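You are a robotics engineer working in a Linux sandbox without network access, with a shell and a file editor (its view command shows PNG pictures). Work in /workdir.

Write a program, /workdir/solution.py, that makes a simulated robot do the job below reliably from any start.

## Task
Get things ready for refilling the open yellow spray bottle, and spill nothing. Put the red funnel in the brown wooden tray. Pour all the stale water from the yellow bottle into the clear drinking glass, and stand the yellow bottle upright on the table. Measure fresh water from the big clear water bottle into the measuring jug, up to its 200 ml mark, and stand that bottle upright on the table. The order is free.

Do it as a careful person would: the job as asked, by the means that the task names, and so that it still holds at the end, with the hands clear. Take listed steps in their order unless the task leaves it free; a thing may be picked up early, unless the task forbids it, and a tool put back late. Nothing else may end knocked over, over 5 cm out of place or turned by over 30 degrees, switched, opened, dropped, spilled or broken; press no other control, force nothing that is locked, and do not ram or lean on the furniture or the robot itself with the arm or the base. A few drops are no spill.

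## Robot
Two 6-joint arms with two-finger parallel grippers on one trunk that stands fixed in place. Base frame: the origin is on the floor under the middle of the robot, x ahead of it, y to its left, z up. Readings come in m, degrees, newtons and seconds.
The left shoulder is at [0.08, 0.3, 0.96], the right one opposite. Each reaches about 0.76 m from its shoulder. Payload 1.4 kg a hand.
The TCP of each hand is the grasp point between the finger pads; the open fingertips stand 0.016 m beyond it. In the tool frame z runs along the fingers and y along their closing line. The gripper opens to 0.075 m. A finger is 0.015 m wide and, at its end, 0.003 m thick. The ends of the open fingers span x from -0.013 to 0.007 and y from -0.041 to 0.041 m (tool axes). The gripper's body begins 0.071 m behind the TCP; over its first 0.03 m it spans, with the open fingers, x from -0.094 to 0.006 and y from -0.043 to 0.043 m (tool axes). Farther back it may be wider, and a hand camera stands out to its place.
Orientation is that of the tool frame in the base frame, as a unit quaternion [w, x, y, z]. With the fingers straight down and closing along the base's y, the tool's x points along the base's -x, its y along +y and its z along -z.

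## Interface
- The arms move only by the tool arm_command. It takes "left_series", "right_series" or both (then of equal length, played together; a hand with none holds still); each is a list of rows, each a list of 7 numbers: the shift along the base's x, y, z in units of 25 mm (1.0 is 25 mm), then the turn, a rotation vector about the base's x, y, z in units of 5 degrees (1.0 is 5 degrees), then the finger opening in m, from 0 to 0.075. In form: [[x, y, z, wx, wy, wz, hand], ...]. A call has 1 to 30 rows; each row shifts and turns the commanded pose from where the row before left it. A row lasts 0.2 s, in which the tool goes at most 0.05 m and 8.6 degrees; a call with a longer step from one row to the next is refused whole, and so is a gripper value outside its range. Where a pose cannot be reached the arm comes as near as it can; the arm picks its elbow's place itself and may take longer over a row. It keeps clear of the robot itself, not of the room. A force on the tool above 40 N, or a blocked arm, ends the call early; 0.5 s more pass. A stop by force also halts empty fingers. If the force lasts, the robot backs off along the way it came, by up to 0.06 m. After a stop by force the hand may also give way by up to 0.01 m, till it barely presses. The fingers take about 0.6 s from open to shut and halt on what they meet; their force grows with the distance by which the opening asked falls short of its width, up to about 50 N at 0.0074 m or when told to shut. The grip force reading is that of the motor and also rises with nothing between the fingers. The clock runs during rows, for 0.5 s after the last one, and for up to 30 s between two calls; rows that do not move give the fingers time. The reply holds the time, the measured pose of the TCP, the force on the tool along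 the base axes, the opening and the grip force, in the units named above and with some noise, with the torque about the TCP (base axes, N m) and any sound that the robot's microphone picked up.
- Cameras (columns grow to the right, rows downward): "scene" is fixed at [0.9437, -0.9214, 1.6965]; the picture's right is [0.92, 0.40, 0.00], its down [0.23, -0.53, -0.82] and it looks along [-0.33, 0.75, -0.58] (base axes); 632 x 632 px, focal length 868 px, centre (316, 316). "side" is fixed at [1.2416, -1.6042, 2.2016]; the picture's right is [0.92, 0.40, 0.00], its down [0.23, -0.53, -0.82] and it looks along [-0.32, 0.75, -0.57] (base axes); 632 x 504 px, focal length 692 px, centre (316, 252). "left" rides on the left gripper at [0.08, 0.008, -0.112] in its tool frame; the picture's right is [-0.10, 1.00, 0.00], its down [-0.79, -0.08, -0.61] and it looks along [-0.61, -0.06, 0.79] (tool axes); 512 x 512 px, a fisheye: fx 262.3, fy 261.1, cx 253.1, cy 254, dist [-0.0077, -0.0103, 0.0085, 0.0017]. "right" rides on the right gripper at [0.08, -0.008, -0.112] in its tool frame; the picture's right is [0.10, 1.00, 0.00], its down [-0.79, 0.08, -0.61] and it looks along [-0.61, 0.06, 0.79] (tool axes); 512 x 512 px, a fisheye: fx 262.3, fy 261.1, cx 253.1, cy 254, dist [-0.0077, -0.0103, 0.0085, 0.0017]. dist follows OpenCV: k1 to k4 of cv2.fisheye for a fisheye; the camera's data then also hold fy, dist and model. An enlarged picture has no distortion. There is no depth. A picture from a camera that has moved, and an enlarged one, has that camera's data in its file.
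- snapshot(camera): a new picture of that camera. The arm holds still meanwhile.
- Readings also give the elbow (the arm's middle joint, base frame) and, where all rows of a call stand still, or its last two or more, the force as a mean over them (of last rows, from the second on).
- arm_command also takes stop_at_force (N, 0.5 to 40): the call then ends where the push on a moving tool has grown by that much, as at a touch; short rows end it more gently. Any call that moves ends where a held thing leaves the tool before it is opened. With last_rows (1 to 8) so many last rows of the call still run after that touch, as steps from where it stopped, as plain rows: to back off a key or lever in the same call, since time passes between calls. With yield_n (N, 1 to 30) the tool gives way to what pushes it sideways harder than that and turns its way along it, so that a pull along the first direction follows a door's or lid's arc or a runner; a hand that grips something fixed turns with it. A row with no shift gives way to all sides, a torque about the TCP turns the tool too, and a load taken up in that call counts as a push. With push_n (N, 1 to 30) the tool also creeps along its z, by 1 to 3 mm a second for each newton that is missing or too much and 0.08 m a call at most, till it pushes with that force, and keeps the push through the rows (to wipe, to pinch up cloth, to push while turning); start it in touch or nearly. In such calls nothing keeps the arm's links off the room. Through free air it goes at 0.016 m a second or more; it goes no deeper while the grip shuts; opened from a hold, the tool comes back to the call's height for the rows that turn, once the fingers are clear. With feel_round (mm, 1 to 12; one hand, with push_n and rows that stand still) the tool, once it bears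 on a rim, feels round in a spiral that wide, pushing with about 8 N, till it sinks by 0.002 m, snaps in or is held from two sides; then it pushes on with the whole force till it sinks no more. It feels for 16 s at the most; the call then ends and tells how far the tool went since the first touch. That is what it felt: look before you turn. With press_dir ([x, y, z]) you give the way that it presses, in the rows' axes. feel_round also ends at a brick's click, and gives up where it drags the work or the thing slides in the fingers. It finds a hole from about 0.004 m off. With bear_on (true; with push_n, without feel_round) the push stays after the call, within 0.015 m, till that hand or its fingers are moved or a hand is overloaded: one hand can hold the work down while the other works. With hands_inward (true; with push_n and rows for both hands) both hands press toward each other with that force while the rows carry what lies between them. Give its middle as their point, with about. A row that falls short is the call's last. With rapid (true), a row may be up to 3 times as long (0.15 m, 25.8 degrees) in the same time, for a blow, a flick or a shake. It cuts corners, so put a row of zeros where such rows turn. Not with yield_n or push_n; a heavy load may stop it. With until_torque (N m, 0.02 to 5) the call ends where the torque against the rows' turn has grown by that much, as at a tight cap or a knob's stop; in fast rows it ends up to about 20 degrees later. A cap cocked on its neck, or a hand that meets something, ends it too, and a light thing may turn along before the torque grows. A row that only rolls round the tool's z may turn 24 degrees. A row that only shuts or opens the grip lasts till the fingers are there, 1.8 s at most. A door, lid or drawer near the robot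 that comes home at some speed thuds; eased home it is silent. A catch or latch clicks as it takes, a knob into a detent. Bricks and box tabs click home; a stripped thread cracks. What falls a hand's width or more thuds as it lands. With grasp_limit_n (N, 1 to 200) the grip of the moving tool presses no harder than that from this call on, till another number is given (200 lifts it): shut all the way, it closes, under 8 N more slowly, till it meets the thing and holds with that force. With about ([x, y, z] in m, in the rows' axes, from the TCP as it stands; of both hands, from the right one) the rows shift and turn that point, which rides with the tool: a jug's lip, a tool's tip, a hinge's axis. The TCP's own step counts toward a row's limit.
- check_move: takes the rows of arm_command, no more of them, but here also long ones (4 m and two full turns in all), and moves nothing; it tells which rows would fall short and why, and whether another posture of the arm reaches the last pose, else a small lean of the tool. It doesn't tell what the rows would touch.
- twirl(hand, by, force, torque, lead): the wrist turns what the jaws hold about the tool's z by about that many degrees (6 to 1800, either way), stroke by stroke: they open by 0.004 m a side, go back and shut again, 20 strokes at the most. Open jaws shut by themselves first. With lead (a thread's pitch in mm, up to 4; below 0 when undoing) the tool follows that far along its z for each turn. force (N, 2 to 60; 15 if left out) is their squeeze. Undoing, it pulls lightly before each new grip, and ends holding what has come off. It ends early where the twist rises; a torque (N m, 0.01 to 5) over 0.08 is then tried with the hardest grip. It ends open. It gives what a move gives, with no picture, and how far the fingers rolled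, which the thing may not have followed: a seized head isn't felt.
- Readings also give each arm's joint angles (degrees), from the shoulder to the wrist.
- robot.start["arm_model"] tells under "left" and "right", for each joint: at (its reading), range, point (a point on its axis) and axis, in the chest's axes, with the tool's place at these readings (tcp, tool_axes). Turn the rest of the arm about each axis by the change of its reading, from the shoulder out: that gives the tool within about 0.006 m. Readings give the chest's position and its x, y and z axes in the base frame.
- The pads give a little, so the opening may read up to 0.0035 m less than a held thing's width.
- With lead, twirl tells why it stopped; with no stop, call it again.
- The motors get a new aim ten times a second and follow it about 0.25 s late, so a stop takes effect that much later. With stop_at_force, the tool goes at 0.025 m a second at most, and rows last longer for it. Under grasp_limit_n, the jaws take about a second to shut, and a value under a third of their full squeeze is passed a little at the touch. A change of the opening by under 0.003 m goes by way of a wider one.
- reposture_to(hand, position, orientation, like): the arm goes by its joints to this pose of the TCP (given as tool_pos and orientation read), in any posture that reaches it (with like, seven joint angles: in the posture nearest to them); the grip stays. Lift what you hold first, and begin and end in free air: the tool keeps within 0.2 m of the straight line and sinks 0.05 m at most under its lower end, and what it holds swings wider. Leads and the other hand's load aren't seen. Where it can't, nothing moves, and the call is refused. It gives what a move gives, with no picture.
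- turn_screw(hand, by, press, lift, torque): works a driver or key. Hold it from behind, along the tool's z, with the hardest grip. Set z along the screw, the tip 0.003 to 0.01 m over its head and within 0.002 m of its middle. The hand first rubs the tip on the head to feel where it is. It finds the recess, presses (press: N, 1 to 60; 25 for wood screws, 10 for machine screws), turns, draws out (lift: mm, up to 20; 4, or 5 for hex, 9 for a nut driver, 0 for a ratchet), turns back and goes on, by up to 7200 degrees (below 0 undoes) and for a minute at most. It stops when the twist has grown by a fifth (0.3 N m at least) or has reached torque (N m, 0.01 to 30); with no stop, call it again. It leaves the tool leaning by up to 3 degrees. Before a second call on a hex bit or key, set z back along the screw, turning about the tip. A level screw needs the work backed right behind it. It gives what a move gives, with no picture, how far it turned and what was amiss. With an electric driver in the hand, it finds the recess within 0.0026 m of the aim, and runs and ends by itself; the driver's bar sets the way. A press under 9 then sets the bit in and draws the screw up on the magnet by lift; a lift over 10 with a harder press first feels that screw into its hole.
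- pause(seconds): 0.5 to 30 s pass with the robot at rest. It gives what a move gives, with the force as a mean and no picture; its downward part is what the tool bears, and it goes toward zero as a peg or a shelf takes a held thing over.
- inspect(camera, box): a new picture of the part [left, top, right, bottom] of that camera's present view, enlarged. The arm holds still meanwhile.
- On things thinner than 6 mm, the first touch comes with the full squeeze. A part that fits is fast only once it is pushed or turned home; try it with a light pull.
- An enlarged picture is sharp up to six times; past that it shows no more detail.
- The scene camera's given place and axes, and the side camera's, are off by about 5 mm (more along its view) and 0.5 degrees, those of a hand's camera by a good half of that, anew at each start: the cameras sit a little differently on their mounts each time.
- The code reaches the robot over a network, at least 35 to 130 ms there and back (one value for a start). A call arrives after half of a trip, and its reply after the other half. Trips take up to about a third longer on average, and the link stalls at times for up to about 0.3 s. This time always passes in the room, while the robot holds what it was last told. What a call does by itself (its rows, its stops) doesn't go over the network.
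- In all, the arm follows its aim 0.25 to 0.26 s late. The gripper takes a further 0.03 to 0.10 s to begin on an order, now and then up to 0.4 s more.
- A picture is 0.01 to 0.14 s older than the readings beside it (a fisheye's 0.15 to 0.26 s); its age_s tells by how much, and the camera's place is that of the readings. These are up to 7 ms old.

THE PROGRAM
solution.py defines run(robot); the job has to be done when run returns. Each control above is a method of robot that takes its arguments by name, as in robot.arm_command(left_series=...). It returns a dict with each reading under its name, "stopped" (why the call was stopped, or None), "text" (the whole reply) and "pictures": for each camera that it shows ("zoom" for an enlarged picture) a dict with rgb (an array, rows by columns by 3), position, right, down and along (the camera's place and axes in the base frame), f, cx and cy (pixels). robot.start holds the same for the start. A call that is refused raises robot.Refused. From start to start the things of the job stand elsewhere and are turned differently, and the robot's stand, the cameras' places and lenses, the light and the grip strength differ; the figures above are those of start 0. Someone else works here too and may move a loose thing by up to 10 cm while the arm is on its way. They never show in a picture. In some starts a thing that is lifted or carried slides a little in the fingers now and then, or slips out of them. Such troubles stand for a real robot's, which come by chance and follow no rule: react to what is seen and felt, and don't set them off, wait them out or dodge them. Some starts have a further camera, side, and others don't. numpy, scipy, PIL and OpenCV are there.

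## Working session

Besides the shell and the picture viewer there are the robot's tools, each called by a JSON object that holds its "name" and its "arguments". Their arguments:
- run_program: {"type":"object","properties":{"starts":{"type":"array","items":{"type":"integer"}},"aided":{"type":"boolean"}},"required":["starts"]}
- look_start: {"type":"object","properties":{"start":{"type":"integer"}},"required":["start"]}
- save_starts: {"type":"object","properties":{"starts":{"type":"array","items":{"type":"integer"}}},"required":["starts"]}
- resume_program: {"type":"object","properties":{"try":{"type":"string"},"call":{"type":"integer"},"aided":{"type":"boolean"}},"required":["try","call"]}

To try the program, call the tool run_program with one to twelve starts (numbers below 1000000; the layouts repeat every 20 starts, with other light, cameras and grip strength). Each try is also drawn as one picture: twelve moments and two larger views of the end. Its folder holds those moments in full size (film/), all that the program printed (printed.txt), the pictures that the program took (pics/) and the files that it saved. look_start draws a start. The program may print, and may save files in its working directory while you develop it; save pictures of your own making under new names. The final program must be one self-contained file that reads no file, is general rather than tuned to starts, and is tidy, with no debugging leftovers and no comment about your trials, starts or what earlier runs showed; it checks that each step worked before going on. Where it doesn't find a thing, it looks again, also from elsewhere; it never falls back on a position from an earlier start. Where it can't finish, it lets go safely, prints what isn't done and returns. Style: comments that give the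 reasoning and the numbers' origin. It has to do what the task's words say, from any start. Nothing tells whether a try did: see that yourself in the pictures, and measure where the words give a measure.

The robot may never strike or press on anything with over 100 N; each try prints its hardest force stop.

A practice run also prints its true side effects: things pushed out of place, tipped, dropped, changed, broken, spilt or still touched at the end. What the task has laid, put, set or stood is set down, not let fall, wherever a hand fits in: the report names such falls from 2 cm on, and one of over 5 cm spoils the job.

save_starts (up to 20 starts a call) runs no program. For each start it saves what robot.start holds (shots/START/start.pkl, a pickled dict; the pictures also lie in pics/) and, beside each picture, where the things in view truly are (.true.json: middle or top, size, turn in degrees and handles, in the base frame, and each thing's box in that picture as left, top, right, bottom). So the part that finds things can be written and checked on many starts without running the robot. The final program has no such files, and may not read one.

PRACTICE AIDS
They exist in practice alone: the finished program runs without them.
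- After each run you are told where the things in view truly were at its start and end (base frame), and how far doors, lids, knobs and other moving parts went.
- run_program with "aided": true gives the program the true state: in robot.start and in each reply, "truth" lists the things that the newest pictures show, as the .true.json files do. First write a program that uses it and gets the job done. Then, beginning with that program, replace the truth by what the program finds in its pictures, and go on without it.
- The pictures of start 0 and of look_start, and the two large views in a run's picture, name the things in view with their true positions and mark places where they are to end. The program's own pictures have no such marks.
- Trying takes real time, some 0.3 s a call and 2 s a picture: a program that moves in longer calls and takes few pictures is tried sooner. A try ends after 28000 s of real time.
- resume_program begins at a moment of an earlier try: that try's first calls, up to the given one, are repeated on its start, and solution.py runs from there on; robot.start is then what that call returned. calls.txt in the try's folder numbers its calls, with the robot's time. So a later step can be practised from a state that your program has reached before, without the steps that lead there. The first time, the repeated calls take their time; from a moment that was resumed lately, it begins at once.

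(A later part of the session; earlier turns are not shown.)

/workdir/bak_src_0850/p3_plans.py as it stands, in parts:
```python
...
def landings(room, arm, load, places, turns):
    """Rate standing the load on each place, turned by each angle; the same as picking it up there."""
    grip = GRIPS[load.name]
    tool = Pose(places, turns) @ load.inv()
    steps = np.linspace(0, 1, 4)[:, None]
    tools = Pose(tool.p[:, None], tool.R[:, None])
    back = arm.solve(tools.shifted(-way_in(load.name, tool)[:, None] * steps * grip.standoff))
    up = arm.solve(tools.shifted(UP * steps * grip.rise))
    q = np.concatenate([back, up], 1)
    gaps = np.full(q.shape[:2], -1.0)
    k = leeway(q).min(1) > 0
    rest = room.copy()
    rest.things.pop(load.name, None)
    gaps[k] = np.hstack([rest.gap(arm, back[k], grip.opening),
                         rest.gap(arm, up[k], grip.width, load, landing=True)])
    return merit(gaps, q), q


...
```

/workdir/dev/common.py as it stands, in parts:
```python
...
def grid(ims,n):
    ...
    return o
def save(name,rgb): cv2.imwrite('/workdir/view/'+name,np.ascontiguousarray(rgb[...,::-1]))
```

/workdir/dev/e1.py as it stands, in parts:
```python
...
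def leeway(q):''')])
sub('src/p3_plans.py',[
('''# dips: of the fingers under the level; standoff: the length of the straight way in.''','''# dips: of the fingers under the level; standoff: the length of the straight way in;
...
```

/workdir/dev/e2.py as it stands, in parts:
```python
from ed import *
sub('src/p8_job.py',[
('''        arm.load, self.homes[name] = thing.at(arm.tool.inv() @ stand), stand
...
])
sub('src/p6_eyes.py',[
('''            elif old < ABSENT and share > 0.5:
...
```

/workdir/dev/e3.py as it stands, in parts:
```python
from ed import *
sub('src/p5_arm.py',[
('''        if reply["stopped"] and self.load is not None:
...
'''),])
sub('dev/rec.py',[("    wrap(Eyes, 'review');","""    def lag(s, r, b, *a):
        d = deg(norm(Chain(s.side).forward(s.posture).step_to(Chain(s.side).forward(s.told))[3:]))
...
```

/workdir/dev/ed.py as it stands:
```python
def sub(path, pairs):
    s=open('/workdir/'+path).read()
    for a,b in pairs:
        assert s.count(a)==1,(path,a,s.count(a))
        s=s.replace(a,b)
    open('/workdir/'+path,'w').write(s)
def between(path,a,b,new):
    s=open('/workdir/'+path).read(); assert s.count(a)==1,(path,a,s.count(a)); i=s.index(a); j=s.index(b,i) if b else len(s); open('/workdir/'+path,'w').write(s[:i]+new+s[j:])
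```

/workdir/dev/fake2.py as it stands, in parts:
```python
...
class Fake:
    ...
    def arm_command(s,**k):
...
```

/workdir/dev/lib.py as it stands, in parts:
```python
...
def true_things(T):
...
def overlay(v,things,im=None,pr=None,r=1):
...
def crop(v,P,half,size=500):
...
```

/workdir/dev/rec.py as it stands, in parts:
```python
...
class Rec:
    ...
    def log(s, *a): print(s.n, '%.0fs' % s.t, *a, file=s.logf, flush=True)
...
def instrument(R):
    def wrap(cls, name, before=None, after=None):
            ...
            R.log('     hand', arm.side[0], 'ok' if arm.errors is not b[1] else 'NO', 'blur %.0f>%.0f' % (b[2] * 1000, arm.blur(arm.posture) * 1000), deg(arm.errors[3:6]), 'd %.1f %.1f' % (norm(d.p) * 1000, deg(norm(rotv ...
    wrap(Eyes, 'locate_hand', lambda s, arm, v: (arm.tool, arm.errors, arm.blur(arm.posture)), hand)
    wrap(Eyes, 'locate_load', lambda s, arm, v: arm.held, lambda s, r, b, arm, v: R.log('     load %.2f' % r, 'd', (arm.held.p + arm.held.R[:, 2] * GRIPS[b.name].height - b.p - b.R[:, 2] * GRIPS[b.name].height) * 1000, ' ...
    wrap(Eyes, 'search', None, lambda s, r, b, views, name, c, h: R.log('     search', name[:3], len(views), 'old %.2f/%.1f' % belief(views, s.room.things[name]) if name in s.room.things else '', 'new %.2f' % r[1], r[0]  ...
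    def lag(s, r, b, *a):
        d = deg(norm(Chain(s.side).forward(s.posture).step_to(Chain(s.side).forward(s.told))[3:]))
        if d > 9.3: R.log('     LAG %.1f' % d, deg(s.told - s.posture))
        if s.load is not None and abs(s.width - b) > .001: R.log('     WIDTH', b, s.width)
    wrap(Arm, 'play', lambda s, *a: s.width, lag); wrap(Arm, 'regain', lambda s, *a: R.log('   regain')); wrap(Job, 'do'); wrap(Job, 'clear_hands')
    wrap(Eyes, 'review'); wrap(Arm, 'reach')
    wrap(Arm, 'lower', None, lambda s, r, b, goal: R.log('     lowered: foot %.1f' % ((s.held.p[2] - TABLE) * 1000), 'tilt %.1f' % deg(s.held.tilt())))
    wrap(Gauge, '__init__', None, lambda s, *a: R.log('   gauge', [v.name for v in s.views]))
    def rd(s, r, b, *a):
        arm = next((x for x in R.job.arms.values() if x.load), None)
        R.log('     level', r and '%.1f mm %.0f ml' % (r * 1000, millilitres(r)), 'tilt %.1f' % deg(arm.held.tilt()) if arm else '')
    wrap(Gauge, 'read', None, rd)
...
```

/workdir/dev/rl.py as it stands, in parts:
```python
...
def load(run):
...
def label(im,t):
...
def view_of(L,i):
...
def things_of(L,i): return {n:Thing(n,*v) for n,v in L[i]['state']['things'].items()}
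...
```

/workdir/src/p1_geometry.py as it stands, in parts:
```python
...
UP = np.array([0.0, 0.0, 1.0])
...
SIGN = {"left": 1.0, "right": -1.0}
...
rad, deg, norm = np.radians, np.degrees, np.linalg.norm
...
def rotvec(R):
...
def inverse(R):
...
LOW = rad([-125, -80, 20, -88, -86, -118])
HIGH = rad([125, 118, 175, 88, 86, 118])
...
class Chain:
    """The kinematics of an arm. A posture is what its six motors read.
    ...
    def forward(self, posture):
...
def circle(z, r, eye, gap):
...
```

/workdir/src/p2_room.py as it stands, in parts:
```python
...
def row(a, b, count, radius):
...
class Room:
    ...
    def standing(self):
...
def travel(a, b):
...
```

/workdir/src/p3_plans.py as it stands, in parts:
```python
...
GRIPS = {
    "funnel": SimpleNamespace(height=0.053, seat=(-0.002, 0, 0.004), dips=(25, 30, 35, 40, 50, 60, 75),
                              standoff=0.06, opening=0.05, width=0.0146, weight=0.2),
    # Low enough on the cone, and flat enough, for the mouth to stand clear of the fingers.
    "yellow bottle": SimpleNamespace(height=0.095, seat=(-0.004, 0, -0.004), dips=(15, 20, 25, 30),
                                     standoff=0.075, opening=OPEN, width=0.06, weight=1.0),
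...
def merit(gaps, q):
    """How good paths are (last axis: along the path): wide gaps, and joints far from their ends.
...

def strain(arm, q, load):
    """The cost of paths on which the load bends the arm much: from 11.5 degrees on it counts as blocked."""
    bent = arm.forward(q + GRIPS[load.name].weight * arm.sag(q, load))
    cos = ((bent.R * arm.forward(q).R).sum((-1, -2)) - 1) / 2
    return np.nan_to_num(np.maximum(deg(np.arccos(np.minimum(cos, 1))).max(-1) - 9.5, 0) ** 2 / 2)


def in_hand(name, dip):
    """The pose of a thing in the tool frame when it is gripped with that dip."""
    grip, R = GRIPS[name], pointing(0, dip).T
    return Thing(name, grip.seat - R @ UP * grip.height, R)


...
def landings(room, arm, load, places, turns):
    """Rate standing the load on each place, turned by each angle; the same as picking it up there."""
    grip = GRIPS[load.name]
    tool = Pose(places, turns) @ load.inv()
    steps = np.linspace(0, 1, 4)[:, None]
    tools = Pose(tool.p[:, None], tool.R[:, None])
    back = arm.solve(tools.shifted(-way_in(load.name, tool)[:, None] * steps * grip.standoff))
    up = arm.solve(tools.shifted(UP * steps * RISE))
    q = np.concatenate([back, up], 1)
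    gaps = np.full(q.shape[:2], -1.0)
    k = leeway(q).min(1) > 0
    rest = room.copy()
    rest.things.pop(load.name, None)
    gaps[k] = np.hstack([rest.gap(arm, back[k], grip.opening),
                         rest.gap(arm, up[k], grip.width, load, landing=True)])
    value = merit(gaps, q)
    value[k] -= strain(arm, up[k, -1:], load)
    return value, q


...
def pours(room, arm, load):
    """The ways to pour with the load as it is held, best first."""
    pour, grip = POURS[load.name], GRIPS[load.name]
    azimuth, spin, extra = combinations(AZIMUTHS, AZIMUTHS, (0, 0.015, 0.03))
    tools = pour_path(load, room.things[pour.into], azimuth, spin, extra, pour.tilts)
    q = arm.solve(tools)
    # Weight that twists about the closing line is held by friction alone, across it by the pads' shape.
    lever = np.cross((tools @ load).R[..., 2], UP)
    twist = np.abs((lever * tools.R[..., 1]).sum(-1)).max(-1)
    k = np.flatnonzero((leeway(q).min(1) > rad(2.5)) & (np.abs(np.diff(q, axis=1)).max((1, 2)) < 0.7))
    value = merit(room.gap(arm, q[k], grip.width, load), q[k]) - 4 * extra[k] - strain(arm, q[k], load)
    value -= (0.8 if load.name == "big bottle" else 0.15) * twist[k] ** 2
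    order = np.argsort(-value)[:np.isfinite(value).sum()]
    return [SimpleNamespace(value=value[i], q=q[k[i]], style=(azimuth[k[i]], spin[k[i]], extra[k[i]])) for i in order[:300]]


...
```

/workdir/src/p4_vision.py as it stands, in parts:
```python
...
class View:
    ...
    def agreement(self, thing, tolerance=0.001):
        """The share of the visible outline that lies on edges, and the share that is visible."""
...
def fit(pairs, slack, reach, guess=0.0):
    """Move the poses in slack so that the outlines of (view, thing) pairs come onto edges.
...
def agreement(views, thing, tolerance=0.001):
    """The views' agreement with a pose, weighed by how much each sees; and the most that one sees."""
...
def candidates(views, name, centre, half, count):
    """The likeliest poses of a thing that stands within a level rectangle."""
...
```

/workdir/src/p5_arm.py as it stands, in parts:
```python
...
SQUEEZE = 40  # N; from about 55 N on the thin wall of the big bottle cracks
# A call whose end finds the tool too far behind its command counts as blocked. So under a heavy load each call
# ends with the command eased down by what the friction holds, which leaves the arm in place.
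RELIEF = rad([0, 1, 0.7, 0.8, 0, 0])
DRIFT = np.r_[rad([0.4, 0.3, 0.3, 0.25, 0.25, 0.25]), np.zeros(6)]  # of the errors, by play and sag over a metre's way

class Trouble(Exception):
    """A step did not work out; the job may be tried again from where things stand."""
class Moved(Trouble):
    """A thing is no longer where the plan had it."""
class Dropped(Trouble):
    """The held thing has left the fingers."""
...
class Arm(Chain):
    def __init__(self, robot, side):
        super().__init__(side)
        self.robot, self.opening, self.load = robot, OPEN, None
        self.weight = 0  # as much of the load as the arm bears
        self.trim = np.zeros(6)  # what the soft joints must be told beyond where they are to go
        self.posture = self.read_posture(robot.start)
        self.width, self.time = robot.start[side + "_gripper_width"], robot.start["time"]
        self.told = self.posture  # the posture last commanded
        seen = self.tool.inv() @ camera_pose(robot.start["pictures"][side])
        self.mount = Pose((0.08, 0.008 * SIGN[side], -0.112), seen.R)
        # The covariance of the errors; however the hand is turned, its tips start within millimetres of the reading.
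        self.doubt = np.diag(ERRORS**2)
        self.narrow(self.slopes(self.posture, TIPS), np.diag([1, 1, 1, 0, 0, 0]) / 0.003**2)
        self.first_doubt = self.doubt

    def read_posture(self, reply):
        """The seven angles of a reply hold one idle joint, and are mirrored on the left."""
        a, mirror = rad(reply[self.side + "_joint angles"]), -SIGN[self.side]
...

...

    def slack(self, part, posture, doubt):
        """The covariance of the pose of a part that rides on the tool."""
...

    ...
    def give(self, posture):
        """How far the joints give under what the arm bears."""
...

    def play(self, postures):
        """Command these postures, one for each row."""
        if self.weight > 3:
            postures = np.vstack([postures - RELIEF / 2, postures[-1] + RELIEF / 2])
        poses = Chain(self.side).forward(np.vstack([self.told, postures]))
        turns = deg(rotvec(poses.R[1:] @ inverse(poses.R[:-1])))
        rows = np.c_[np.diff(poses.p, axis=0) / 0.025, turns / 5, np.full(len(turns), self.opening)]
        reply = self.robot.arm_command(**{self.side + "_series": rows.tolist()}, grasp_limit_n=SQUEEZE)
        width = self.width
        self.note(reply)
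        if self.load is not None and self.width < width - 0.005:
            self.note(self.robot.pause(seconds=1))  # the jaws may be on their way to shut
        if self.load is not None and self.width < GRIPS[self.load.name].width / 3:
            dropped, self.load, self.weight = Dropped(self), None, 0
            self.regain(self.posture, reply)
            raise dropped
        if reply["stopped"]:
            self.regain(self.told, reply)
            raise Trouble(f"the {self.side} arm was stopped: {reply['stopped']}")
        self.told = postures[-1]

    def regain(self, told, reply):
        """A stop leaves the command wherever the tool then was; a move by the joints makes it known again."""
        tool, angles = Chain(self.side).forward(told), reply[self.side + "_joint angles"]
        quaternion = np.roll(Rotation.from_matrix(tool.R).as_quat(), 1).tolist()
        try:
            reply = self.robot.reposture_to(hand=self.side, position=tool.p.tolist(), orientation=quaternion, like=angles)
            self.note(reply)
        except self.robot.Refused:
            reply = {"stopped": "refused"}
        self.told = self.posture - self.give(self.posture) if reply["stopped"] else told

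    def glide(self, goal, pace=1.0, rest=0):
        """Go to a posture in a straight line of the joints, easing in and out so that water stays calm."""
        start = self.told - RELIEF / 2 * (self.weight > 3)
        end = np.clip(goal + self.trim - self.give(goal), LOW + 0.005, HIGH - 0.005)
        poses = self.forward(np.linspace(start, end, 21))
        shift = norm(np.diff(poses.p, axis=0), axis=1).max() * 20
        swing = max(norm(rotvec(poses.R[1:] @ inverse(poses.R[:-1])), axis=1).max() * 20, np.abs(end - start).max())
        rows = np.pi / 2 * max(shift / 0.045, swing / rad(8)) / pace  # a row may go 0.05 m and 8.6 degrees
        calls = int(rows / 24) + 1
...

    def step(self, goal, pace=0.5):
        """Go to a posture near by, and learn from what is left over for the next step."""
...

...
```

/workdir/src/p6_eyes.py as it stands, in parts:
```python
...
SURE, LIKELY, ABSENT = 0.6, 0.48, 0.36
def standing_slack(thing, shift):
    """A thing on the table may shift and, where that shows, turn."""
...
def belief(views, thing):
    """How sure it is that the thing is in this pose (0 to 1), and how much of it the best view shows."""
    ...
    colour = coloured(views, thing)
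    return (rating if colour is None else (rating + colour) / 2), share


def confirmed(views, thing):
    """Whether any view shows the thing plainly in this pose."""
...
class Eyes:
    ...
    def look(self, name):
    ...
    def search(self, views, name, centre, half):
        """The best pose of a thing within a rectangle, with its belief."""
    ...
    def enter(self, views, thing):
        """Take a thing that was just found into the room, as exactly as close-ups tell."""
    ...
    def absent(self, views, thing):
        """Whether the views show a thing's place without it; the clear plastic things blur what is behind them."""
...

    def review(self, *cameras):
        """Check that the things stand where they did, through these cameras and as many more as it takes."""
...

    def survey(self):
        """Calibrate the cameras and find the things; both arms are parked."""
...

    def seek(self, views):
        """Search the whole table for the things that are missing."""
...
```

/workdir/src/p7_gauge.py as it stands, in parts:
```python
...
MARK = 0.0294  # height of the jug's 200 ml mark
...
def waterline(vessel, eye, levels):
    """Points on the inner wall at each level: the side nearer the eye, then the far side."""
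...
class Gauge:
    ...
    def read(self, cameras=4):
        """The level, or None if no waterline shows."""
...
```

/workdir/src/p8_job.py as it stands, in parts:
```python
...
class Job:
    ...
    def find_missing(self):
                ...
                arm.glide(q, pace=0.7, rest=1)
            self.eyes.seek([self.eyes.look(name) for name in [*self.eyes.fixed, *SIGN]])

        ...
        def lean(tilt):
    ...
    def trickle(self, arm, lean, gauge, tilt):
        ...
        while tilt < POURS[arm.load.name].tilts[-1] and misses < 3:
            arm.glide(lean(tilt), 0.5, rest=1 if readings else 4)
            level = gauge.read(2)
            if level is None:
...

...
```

```bash
cd /workdir; grep -E "level|amount|gauge" runs/014_start13/log.txt | tail -22 | cut -c1-60 | paste - - ; grep -E "level|amount|gauge" runs/014_start9/log.txt | tail -16 | cut -c1-60 | paste - -; cd dev; export OMP_NUM_THREADS=1; cat > v7.py <<'E'
from rl import *
L=load('014_start7'); ims=[]
T=things_of(L,26); tr=true_things(L[26]['reply']['truth'])['funnel']; print(T['funnel'].p,tr.p)
for i in (21,22,23,24,26):
    v=view_of(L,i); im,pr=crop(v,tr.p+UP*.03,.09,360); im=overlay(v,[T['funnel']],im,pr)
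    ims.append(label(im,'%d %s %s'%(i,v.name,L[i]['name'])))
save('a.png',grid(ims,5))
V=[view_of(L,i) for i in (21,22,23)]
for c in candidates(V,'funnel',things_of(L,20)['funnel'].p,(.13,.13),5):
    a=(c.p-tr.p)*1000; fit([(v,c) for v in V],{c:standing_slack(c,.01)},.008); print(a,c.score,(c.p-tr.p)*1000,belief(V,c),agreement(V,c))
print(belief(V,tr),[v.agreement(tr) for v in V])
E
python v7.py
```

```text
318 310s      level None tilt 88.8	321 312s      level None tilt 89.4
324 314s      level None tilt 90.0	327 317s      level None tilt 90.3
330 319s      level None tilt 90.8	333 321s      level None tilt 91.0
336 324s      level 14.6 mm 88 ml tilt 91.5	339 325s      level 16.4 mm 102 ml tilt 92.0
342 327s      level 19.0 mm 120 ml tilt 92.7	345 328s      level 22.0 mm 143 ml tilt 92.9
348 330s      level 24.0 mm 158 ml tilt 92.7	351 332s      level 25.3 mm 167 ml tilt 93.0
354 334s      level 26.5 mm 177 ml tilt 92.8	357 335s      level 27.8 mm 186 ml tilt 92.5
360 337s      level 27.6 mm 185 ml tilt 92.5	363 338s      level 28.4 mm 192 ml tilt 92.7
366 340s      level 28.0 mm 188 ml tilt 92.8	369 342s      level 29.1 mm 197 ml tilt 92.8
372 343s      level 28.7 mm 194 ml tilt 92.9	375 345s      level 29.2 mm 198 ml tilt 93.0
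380 350s      level 31.0 mm 211 ml tilt 85.1	380 350s    amount 211
285 267s      level 14.6 mm 88 ml tilt 92.0	288 268s      level 17.3 mm 108 ml tilt 92.3
291 270s      level 18.7 mm 118 ml tilt 92.4	294 271s      level 20.9 mm 134 ml tilt 92.9
297 273s      level 22.7 mm 148 ml tilt 93.1	300 274s      level 24.5 mm 162 ml tilt 92.9
303 275s      level 27.0 mm 180 ml tilt 92.7	306 277s      level 25.7 mm 171 ml tilt 92.7
309 278s      level 26.5 mm 177 ml tilt 92.8	312 280s      level 26.9 mm 180 ml tilt 92.8
315 281s      level 27.6 mm 186 ml tilt 92.9	318 282s      level 27.7 mm 186 ml tilt 92.9
321 284s      level 28.8 mm 194 ml tilt 92.9	324 285s      level 29.4 mm 199 ml tilt 92.9
328 290s      level 29.5 mm 200 ml tilt 84.4	328 290s    amount 200
[ 0.295 -0.029  0.75 ] [ 0.297 -0.036  0.75 ]
[-2.456  5.597  0.   ] 0.66025496 [-2.424  7.29   0.   ] (np.float64(0.6278850436700427), np.float64(1.0)) (np.float64(0.5868312701354296), np.float64(1.0))
[-18.456  45.597   0.   ] 0.43425557 [-13.941  54.388   0.   ] (np.float64(0.3771254678127726), np.float64(1.0)) (np.float64(0.39494980672259444), np.float64(1.0))
[-34.456  21.597   0.   ] 0.31778732 [-37.257  18.315   0.   ] (np.float64(0.33997864836450264), np.float64(1.0)) (np.float64(0.2166956150949787), np.float64(1.0))
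[-2.456 69.597  0.   ] 0.3055653 [ 0.116 63.361  0.   ] (np.float64(0.2546233113915834), np.float64(1.0)) (np.float64(0.1830998783901532), np.float64(1.0))
[-10.456 -18.403   0.   ] 0.29230604 [ -8.253 -16.05    0.   ] (np.float64(0.40508545505876425), np.float64(1.0)) (np.float64(0.18184088560449008), np.float64(1.0))
(np.float64(0.41566505142507415), np.float64(1.0)) [(np.float64(0.06671191253952152), np.float64(1.0)), (np.float64(0.28468792807112164), np.float64(1.0)), (np.float64(0.29125834414542456), np.float64(1.0))]
```

View /workdir/view/a.png

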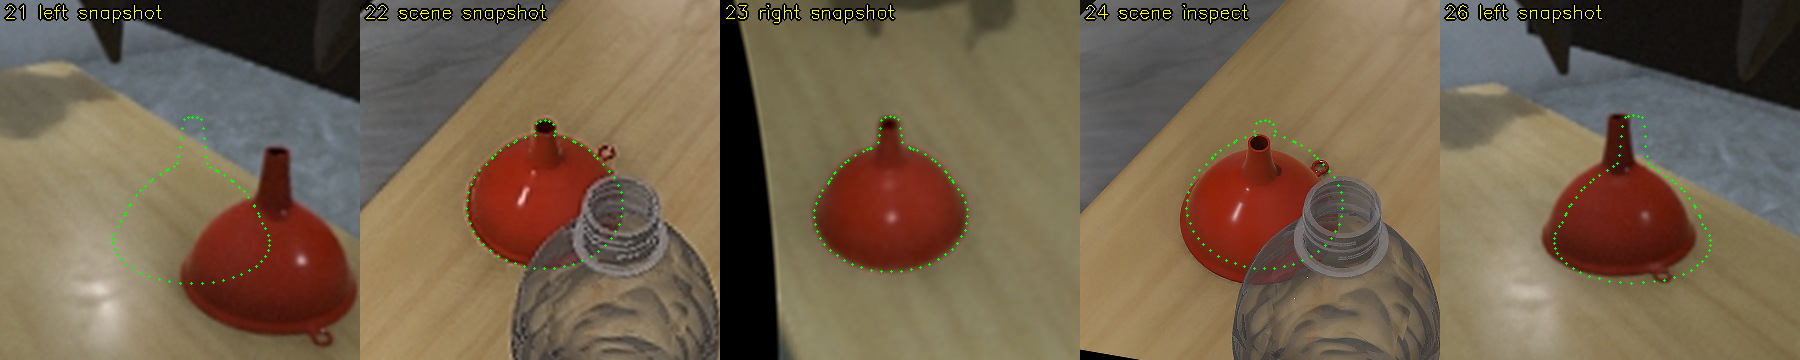

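```bash
cd /workdir/dev; export OMP_NUM_THREADS=1; grep gauge ../runs/014_start13/log.txt ../runs/014_start9/log.txt; cat > v8.py <<'E'
from rl import *
import sys
L=load(sys.argv[1]); ims=[]
for i in map(int,sys.argv[2:]):
    v=view_of(L,i); jug=things_of(L,i)['jug']; v.screens={}
    fit([(v,jug)],{v.camera:[.003]*3+[.01]*3},.004)
    im,pr=crop(v,jug.p+UP*.035,.075,450); im=np.clip((im.astype(float)-im.mean())*1.8+128,0,255).astype(np.uint8)
    P,_=waterline(jug,v.camera.p,MARK)
    for u in pr(P[0][::8]): cv2.circle(im,tuple(u.round().astype(int)),1,(0,255,0),-1)
    ims.append(label(im,'%d %s'%(i,v.name)))
save('a.png',grid(ims,4))
E
sed -n '374,382p' ../runs/014_start13/calls.txt | paste -s; sed -n '323,330p' ../runs/014_start9/calls.txt | paste -s; python v8.py 014_start13 371 374 378 379 372 375 380
```

```text
../runs/014_start13/log.txt:161 157s    gauge ['side', 'right', 'scene']
../runs/014_start13/log.txt:294 292s    gauge ['left', 'scene', 'side']
../runs/014_start9/log.txt:133 127s    gauge ['left', 'scene']
../runs/014_start9/log.txt:243 242s    gauge ['left', 'scene']
374 345.2 s inspect	375 345.3 s inspect	376 346.6 s arm_command	377 350.3 s pause	378 350.4 s inspect	379 350.6 s inspect	380 350.7 s inspect	381 351.8 s arm_command	382 353.3 s arm_command
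323 284.9 s inspect	324 285.0 s inspect	325 286.2 s arm_command	326 289.7 s pause	327 289.8 s inspect	328 289.9 s inspect	329 291.0 s arm_command	330 292.3 s arm_command
```

View /workdir/view/a.png

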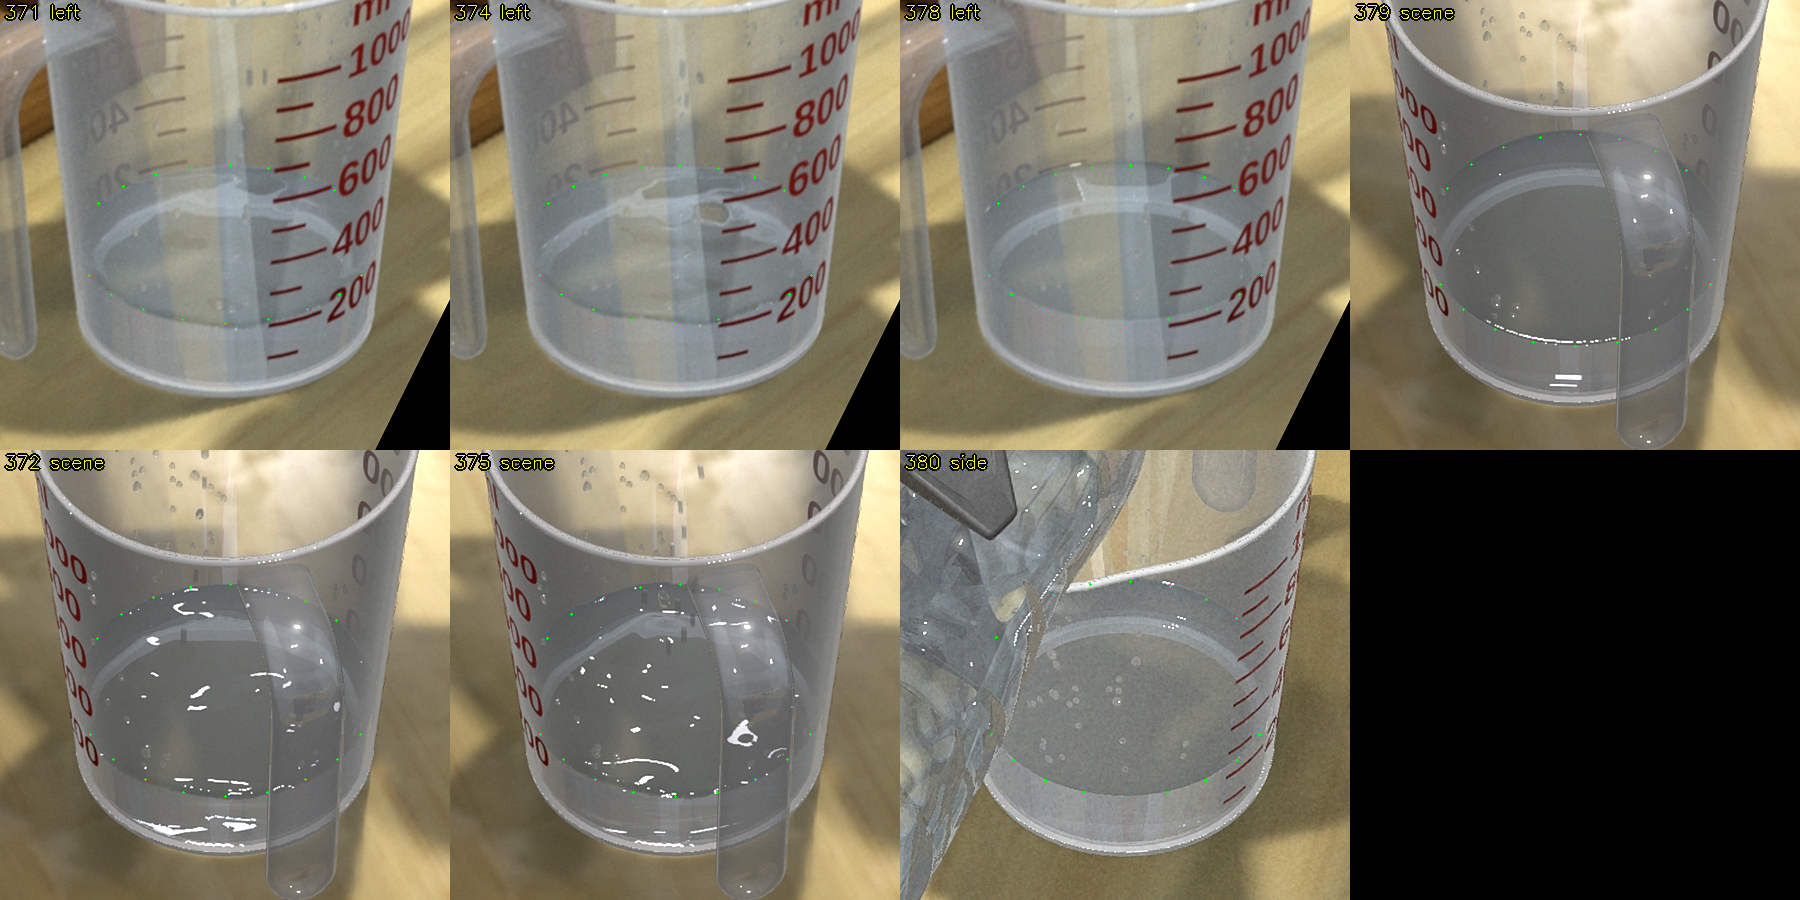

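```bash
cd /workdir/dev; export OMP_NUM_THREADS=1; cat > e4.py <<'E'
from ed import *
between('src/p3_plans.py','def strain(arm','def in_hand(','')
sub('src/p3_plans.py',[('''    value = merit(gaps, q)
    value[k] -= strain(arm, up[k, -1:], load)
    return value, q
''','''    return merit(gaps, q), q
'''),(' - strain(arm, q[k], load)','')])
between('src/p5_arm.py','# A call whose end finds','DRIFT = np.r_','''# Under more than this (N) the soft wrist hangs so far behind its command that rows end as "blocked".
# Moves by the joints don't, so the big bottle is carried by those, in short steps.
HEAVY = 1.5
''')
between('src/p5_arm.py','    def play(self, postures):','    def step(self','''    def play(self, postures):
        """Command these postures, one for each row."""
        poses = Chain(self.side).forward(np.vstack([self.told, postures]))
        turns = deg(rotvec(poses.R[1:] @ inverse(poses.R[:-1])))
        rows = np.c_[np.diff(poses.p, axis=0) / 0.025, turns / 5, np.full(len(turns), self.opening)]
        self.arrive(self.robot.arm_command(**{self.side + "_series": rows.tolist()}, grasp_limit_n=SQUEEZE), postures[-1])

    def by_joints(self, posture):
        """Command a posture outright; returns the reply, or None if it is refused."""
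        tool = Chain(self.side).forward(posture)
        quaternion = np.roll(Rotation.from_matrix(tool.R).as_quat(), 1).tolist()
        try:
            return self.robot.reposture_to(hand=self.side, position=tool.p.tolist(), orientation=quaternion, like=self.angles)
        except self.robot.Refused:
            return None

    def arrive(self, reply, told):
        """Take in the reply to a move, and check that the load is still there and that nothing was met."""
        width = self.width
        self.note(reply)
        if self.load is not None and self.width < width - 0.005:
            self.note(self.robot.pause(seconds=1))  # the jaws may be on their way to shut
        if self.load is not None and self.width < GRIPS[self.load.name].width / 3:
            dropped, self.load, self.weight = Dropped(self), None, 0
            self.regain(self.posture)
            raise dropped
        if reply["stopped"]:
            self.regain(self.told)
            raise Trouble(f"the {self.side} arm was stopped: {reply['stopped']}")
        self.told = told

    def regain(self, told):
        """A stop leaves the command wherever the tool then was; a move by the joints makes it known again."""
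        reply = self.by_joints(told)
        if reply:
            self.note(reply)
        self.told = told if reply and not reply["stopped"] else self.posture - self.give(self.posture)

    def glide(self, goal, pace=1.0, rest=0):
        """Go to a posture in a straight line of the joints, easing in and out so that water stays calm."""
        start = self.told
        end = np.clip(goal + self.trim - self.give(goal), LOW + 0.005, HIGH - 0.005)
        poses = self.forward(np.linspace(start, end, 21))
        shift = norm(np.diff(poses.p, axis=0), axis=1).max() * 20
        swing = max(norm(rotvec(poses.R[1:] @ inverse(poses.R[:-1])), axis=1).max() * 20, np.abs(end - start).max())
        steps = max(shift / 0.045, swing / rad(8)) / pace  # a row may go 0.05 m and 8.6 degrees
        if self.weight > HEAVY:
            for told in np.linspace(start, end, int(steps) + 2)[1:]:
                reply = self.by_joints(told)
                if reply:
                    self.arrive(reply, told)
                else:
                    self.play(np.linspace(self.told, told, 4)[1:])
            return
        calls = int(steps / 16) + 1  # easing takes pi / 2 times the rows, and a call has 30 at most
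        ease = (1 - np.cos(np.linspace(0, np.pi, int(np.pi / 2 * steps / calls) + 2)[1:])) / 2
        for k in range(calls):
            shares = (k + np.append(ease, np.ones(rest * (k == calls - 1)))) / calls
            self.play(start + (end - start) * shares[:, None])

''')
between('src/p5_arm.py','    def read_posture(self','    def slack(self','''    def read(self, reply):
        """The seven angles of a reply hold one idle joint, and are mirrored on the left."""
        self.angles, self.width, self.time = reply[self.side + "_joint angles"], reply[self.side + "_gripper_width"], reply["time"]
        a, mirror = rad(self.angles), -SIGN[self.side]
        self.posture = np.array([mirror * a[0], a[1], a[3], a[4], mirror * (a[5] - np.pi / 2), mirror * a[6]])

    def note(self, reply):
        before = self.posture
        self.read(reply)
        self.doubt = self.doubt + np.diag(DRIFT**2) * (travel(before, self.posture) + 0.02)

''')
sub('src/p5_arm.py',[('''        self.posture = self.read_posture(robot.start)
        self.width, self.time = robot.start[side + "_gripper_width"], robot.start["time"]
''','''        self.read(robot.start)
''')])
sub('src/p6_eyes.py',[('''    return (rating if colour is None else (rating + colour) / 2), share''','''    return (rating if colour is None else min((rating + colour) / 2, rating + 0.2)), share''')])
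between('src/p6_eyes.py','    def review(self','    def survey(self','''    def changes(self, views, things):
        """The new pose, by name, of each of these things that has moved; None for one that is gone."""
        changes = {}
        for thing in things:
            found, sure = self.search(views, thing.name, thing.p, (0.13, 0.13))
            if sure > max(LIKELY, belief(views, thing)[0] + 0.1) and norm(found.p - thing.p) > 0.005:
                changes[thing.name] = found
            elif self.absent(views, thing):
                changes[thing.name] = None
        return changes

    def look_round(self):
        return [self.look(name) for name in [*self.fixed, *SIGN]]

    def review(self, *cameras):
        """Check that the things stand where they did, through these cameras and as many more as it takes."""
        views = [self.look(name) for name in cameras]
        spare = [name for name in [*self.fixed, *SIGN] if name not in cameras]
        doubtful = self.room.standing()
        while True:
            doubtful = [thing for thing in doubtful if not confirmed(views, thing)]
            if not doubtful or not spare:
                break
            views.append(self.look(spare.pop(0)))
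        changes = self.changes(views, doubtful)
        if changes:  # a thing that was seen on the move has to be measured again at rest
            self.robot.pause(seconds=1.5)
            views = self.look_round()
            changes = self.changes(views, doubtful)
        for name, found in changes.items():
            if found is None:
                self.room.missing.add(name)
            else:
                self.enter(views, found)
        if changes:
            raise Moved(f"the {' and the '.join(changes)} did not stay in place")
        return views

''')
sub('src/p8_job.py',[
('self.eyes.seek([self.eyes.look(name) for name in [*self.eyes.fixed, *SIGN]])','self.eyes.seek(self.eyes.look_round())'),
('''            arm.glide(lean(tilt), 0.5, rest=1 if readings else 4)
''','''            arm.glide(lean(tilt), 0.5)
            self.robot.pause(seconds=0.5 if readings else 1)
'''),
])
sub('dev/rec.py',[("        if d > 9.3: R.log('     LAG %.1f' % d, deg(s.told - s.posture))\n",""),("wrap(Arm, 'play', lambda","wrap(Arm, 'by_joints', None, lambda s, r, b, *a: r or R.log('   REFUSED')); wrap(Arm, 'arrive', lambda")])
E
python e4.py; grep -n "pause" ../runs/014_start13/calls.txt | head -3; grep -B1 "pause" ../runs/014_start13/calls.txt | head; sed -n '/def trickle/,/return tilt/p' ../src/p8_job.py
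```

```text
172:172 178.8 s pause
175:175 181.9 s pause
377:377 350.3 s pause
171 176.2 s arm_command
172 178.8 s pause
--
174 179.2 s inspect
175 181.9 s pause
--
376 346.6 s arm_command
377 350.3 s pause
    def trickle(self, arm, lean, gauge, tilt):
        """Tip the bottle bit by bit, so that the stream thins out as the water nears the mark."""
        readings, misses = [], 0
        while tilt < POURS[arm.load.name].tilts[-1] and misses < 3:
            arm.glide(lean(tilt), 0.5)
            self.robot.pause(seconds=0.5 if readings else 1)
            level = gauge.read(2)
            if level is None:
                misses += bool(readings)
                tilt += rad(0.4) * (not readings)
                continue
            readings, misses = readings[-3:] + [(arm.time, millilitres(level))], 0
            times, amounts = np.array(readings).T
            flow, amount = np.polyfit(times - arm.time, amounts, 1) if len(readings) > 2 else (0, amounts[-1])
            if amount + flow * REACTION > WANTED:
                break
            lacking = WANTED + 10 - amount - max(flow, 0) * DRAIN
            tilt += rad(np.clip(0.4 * lacking / ML_PER_DEGREE, 0, 0.3))
        return tilt
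```

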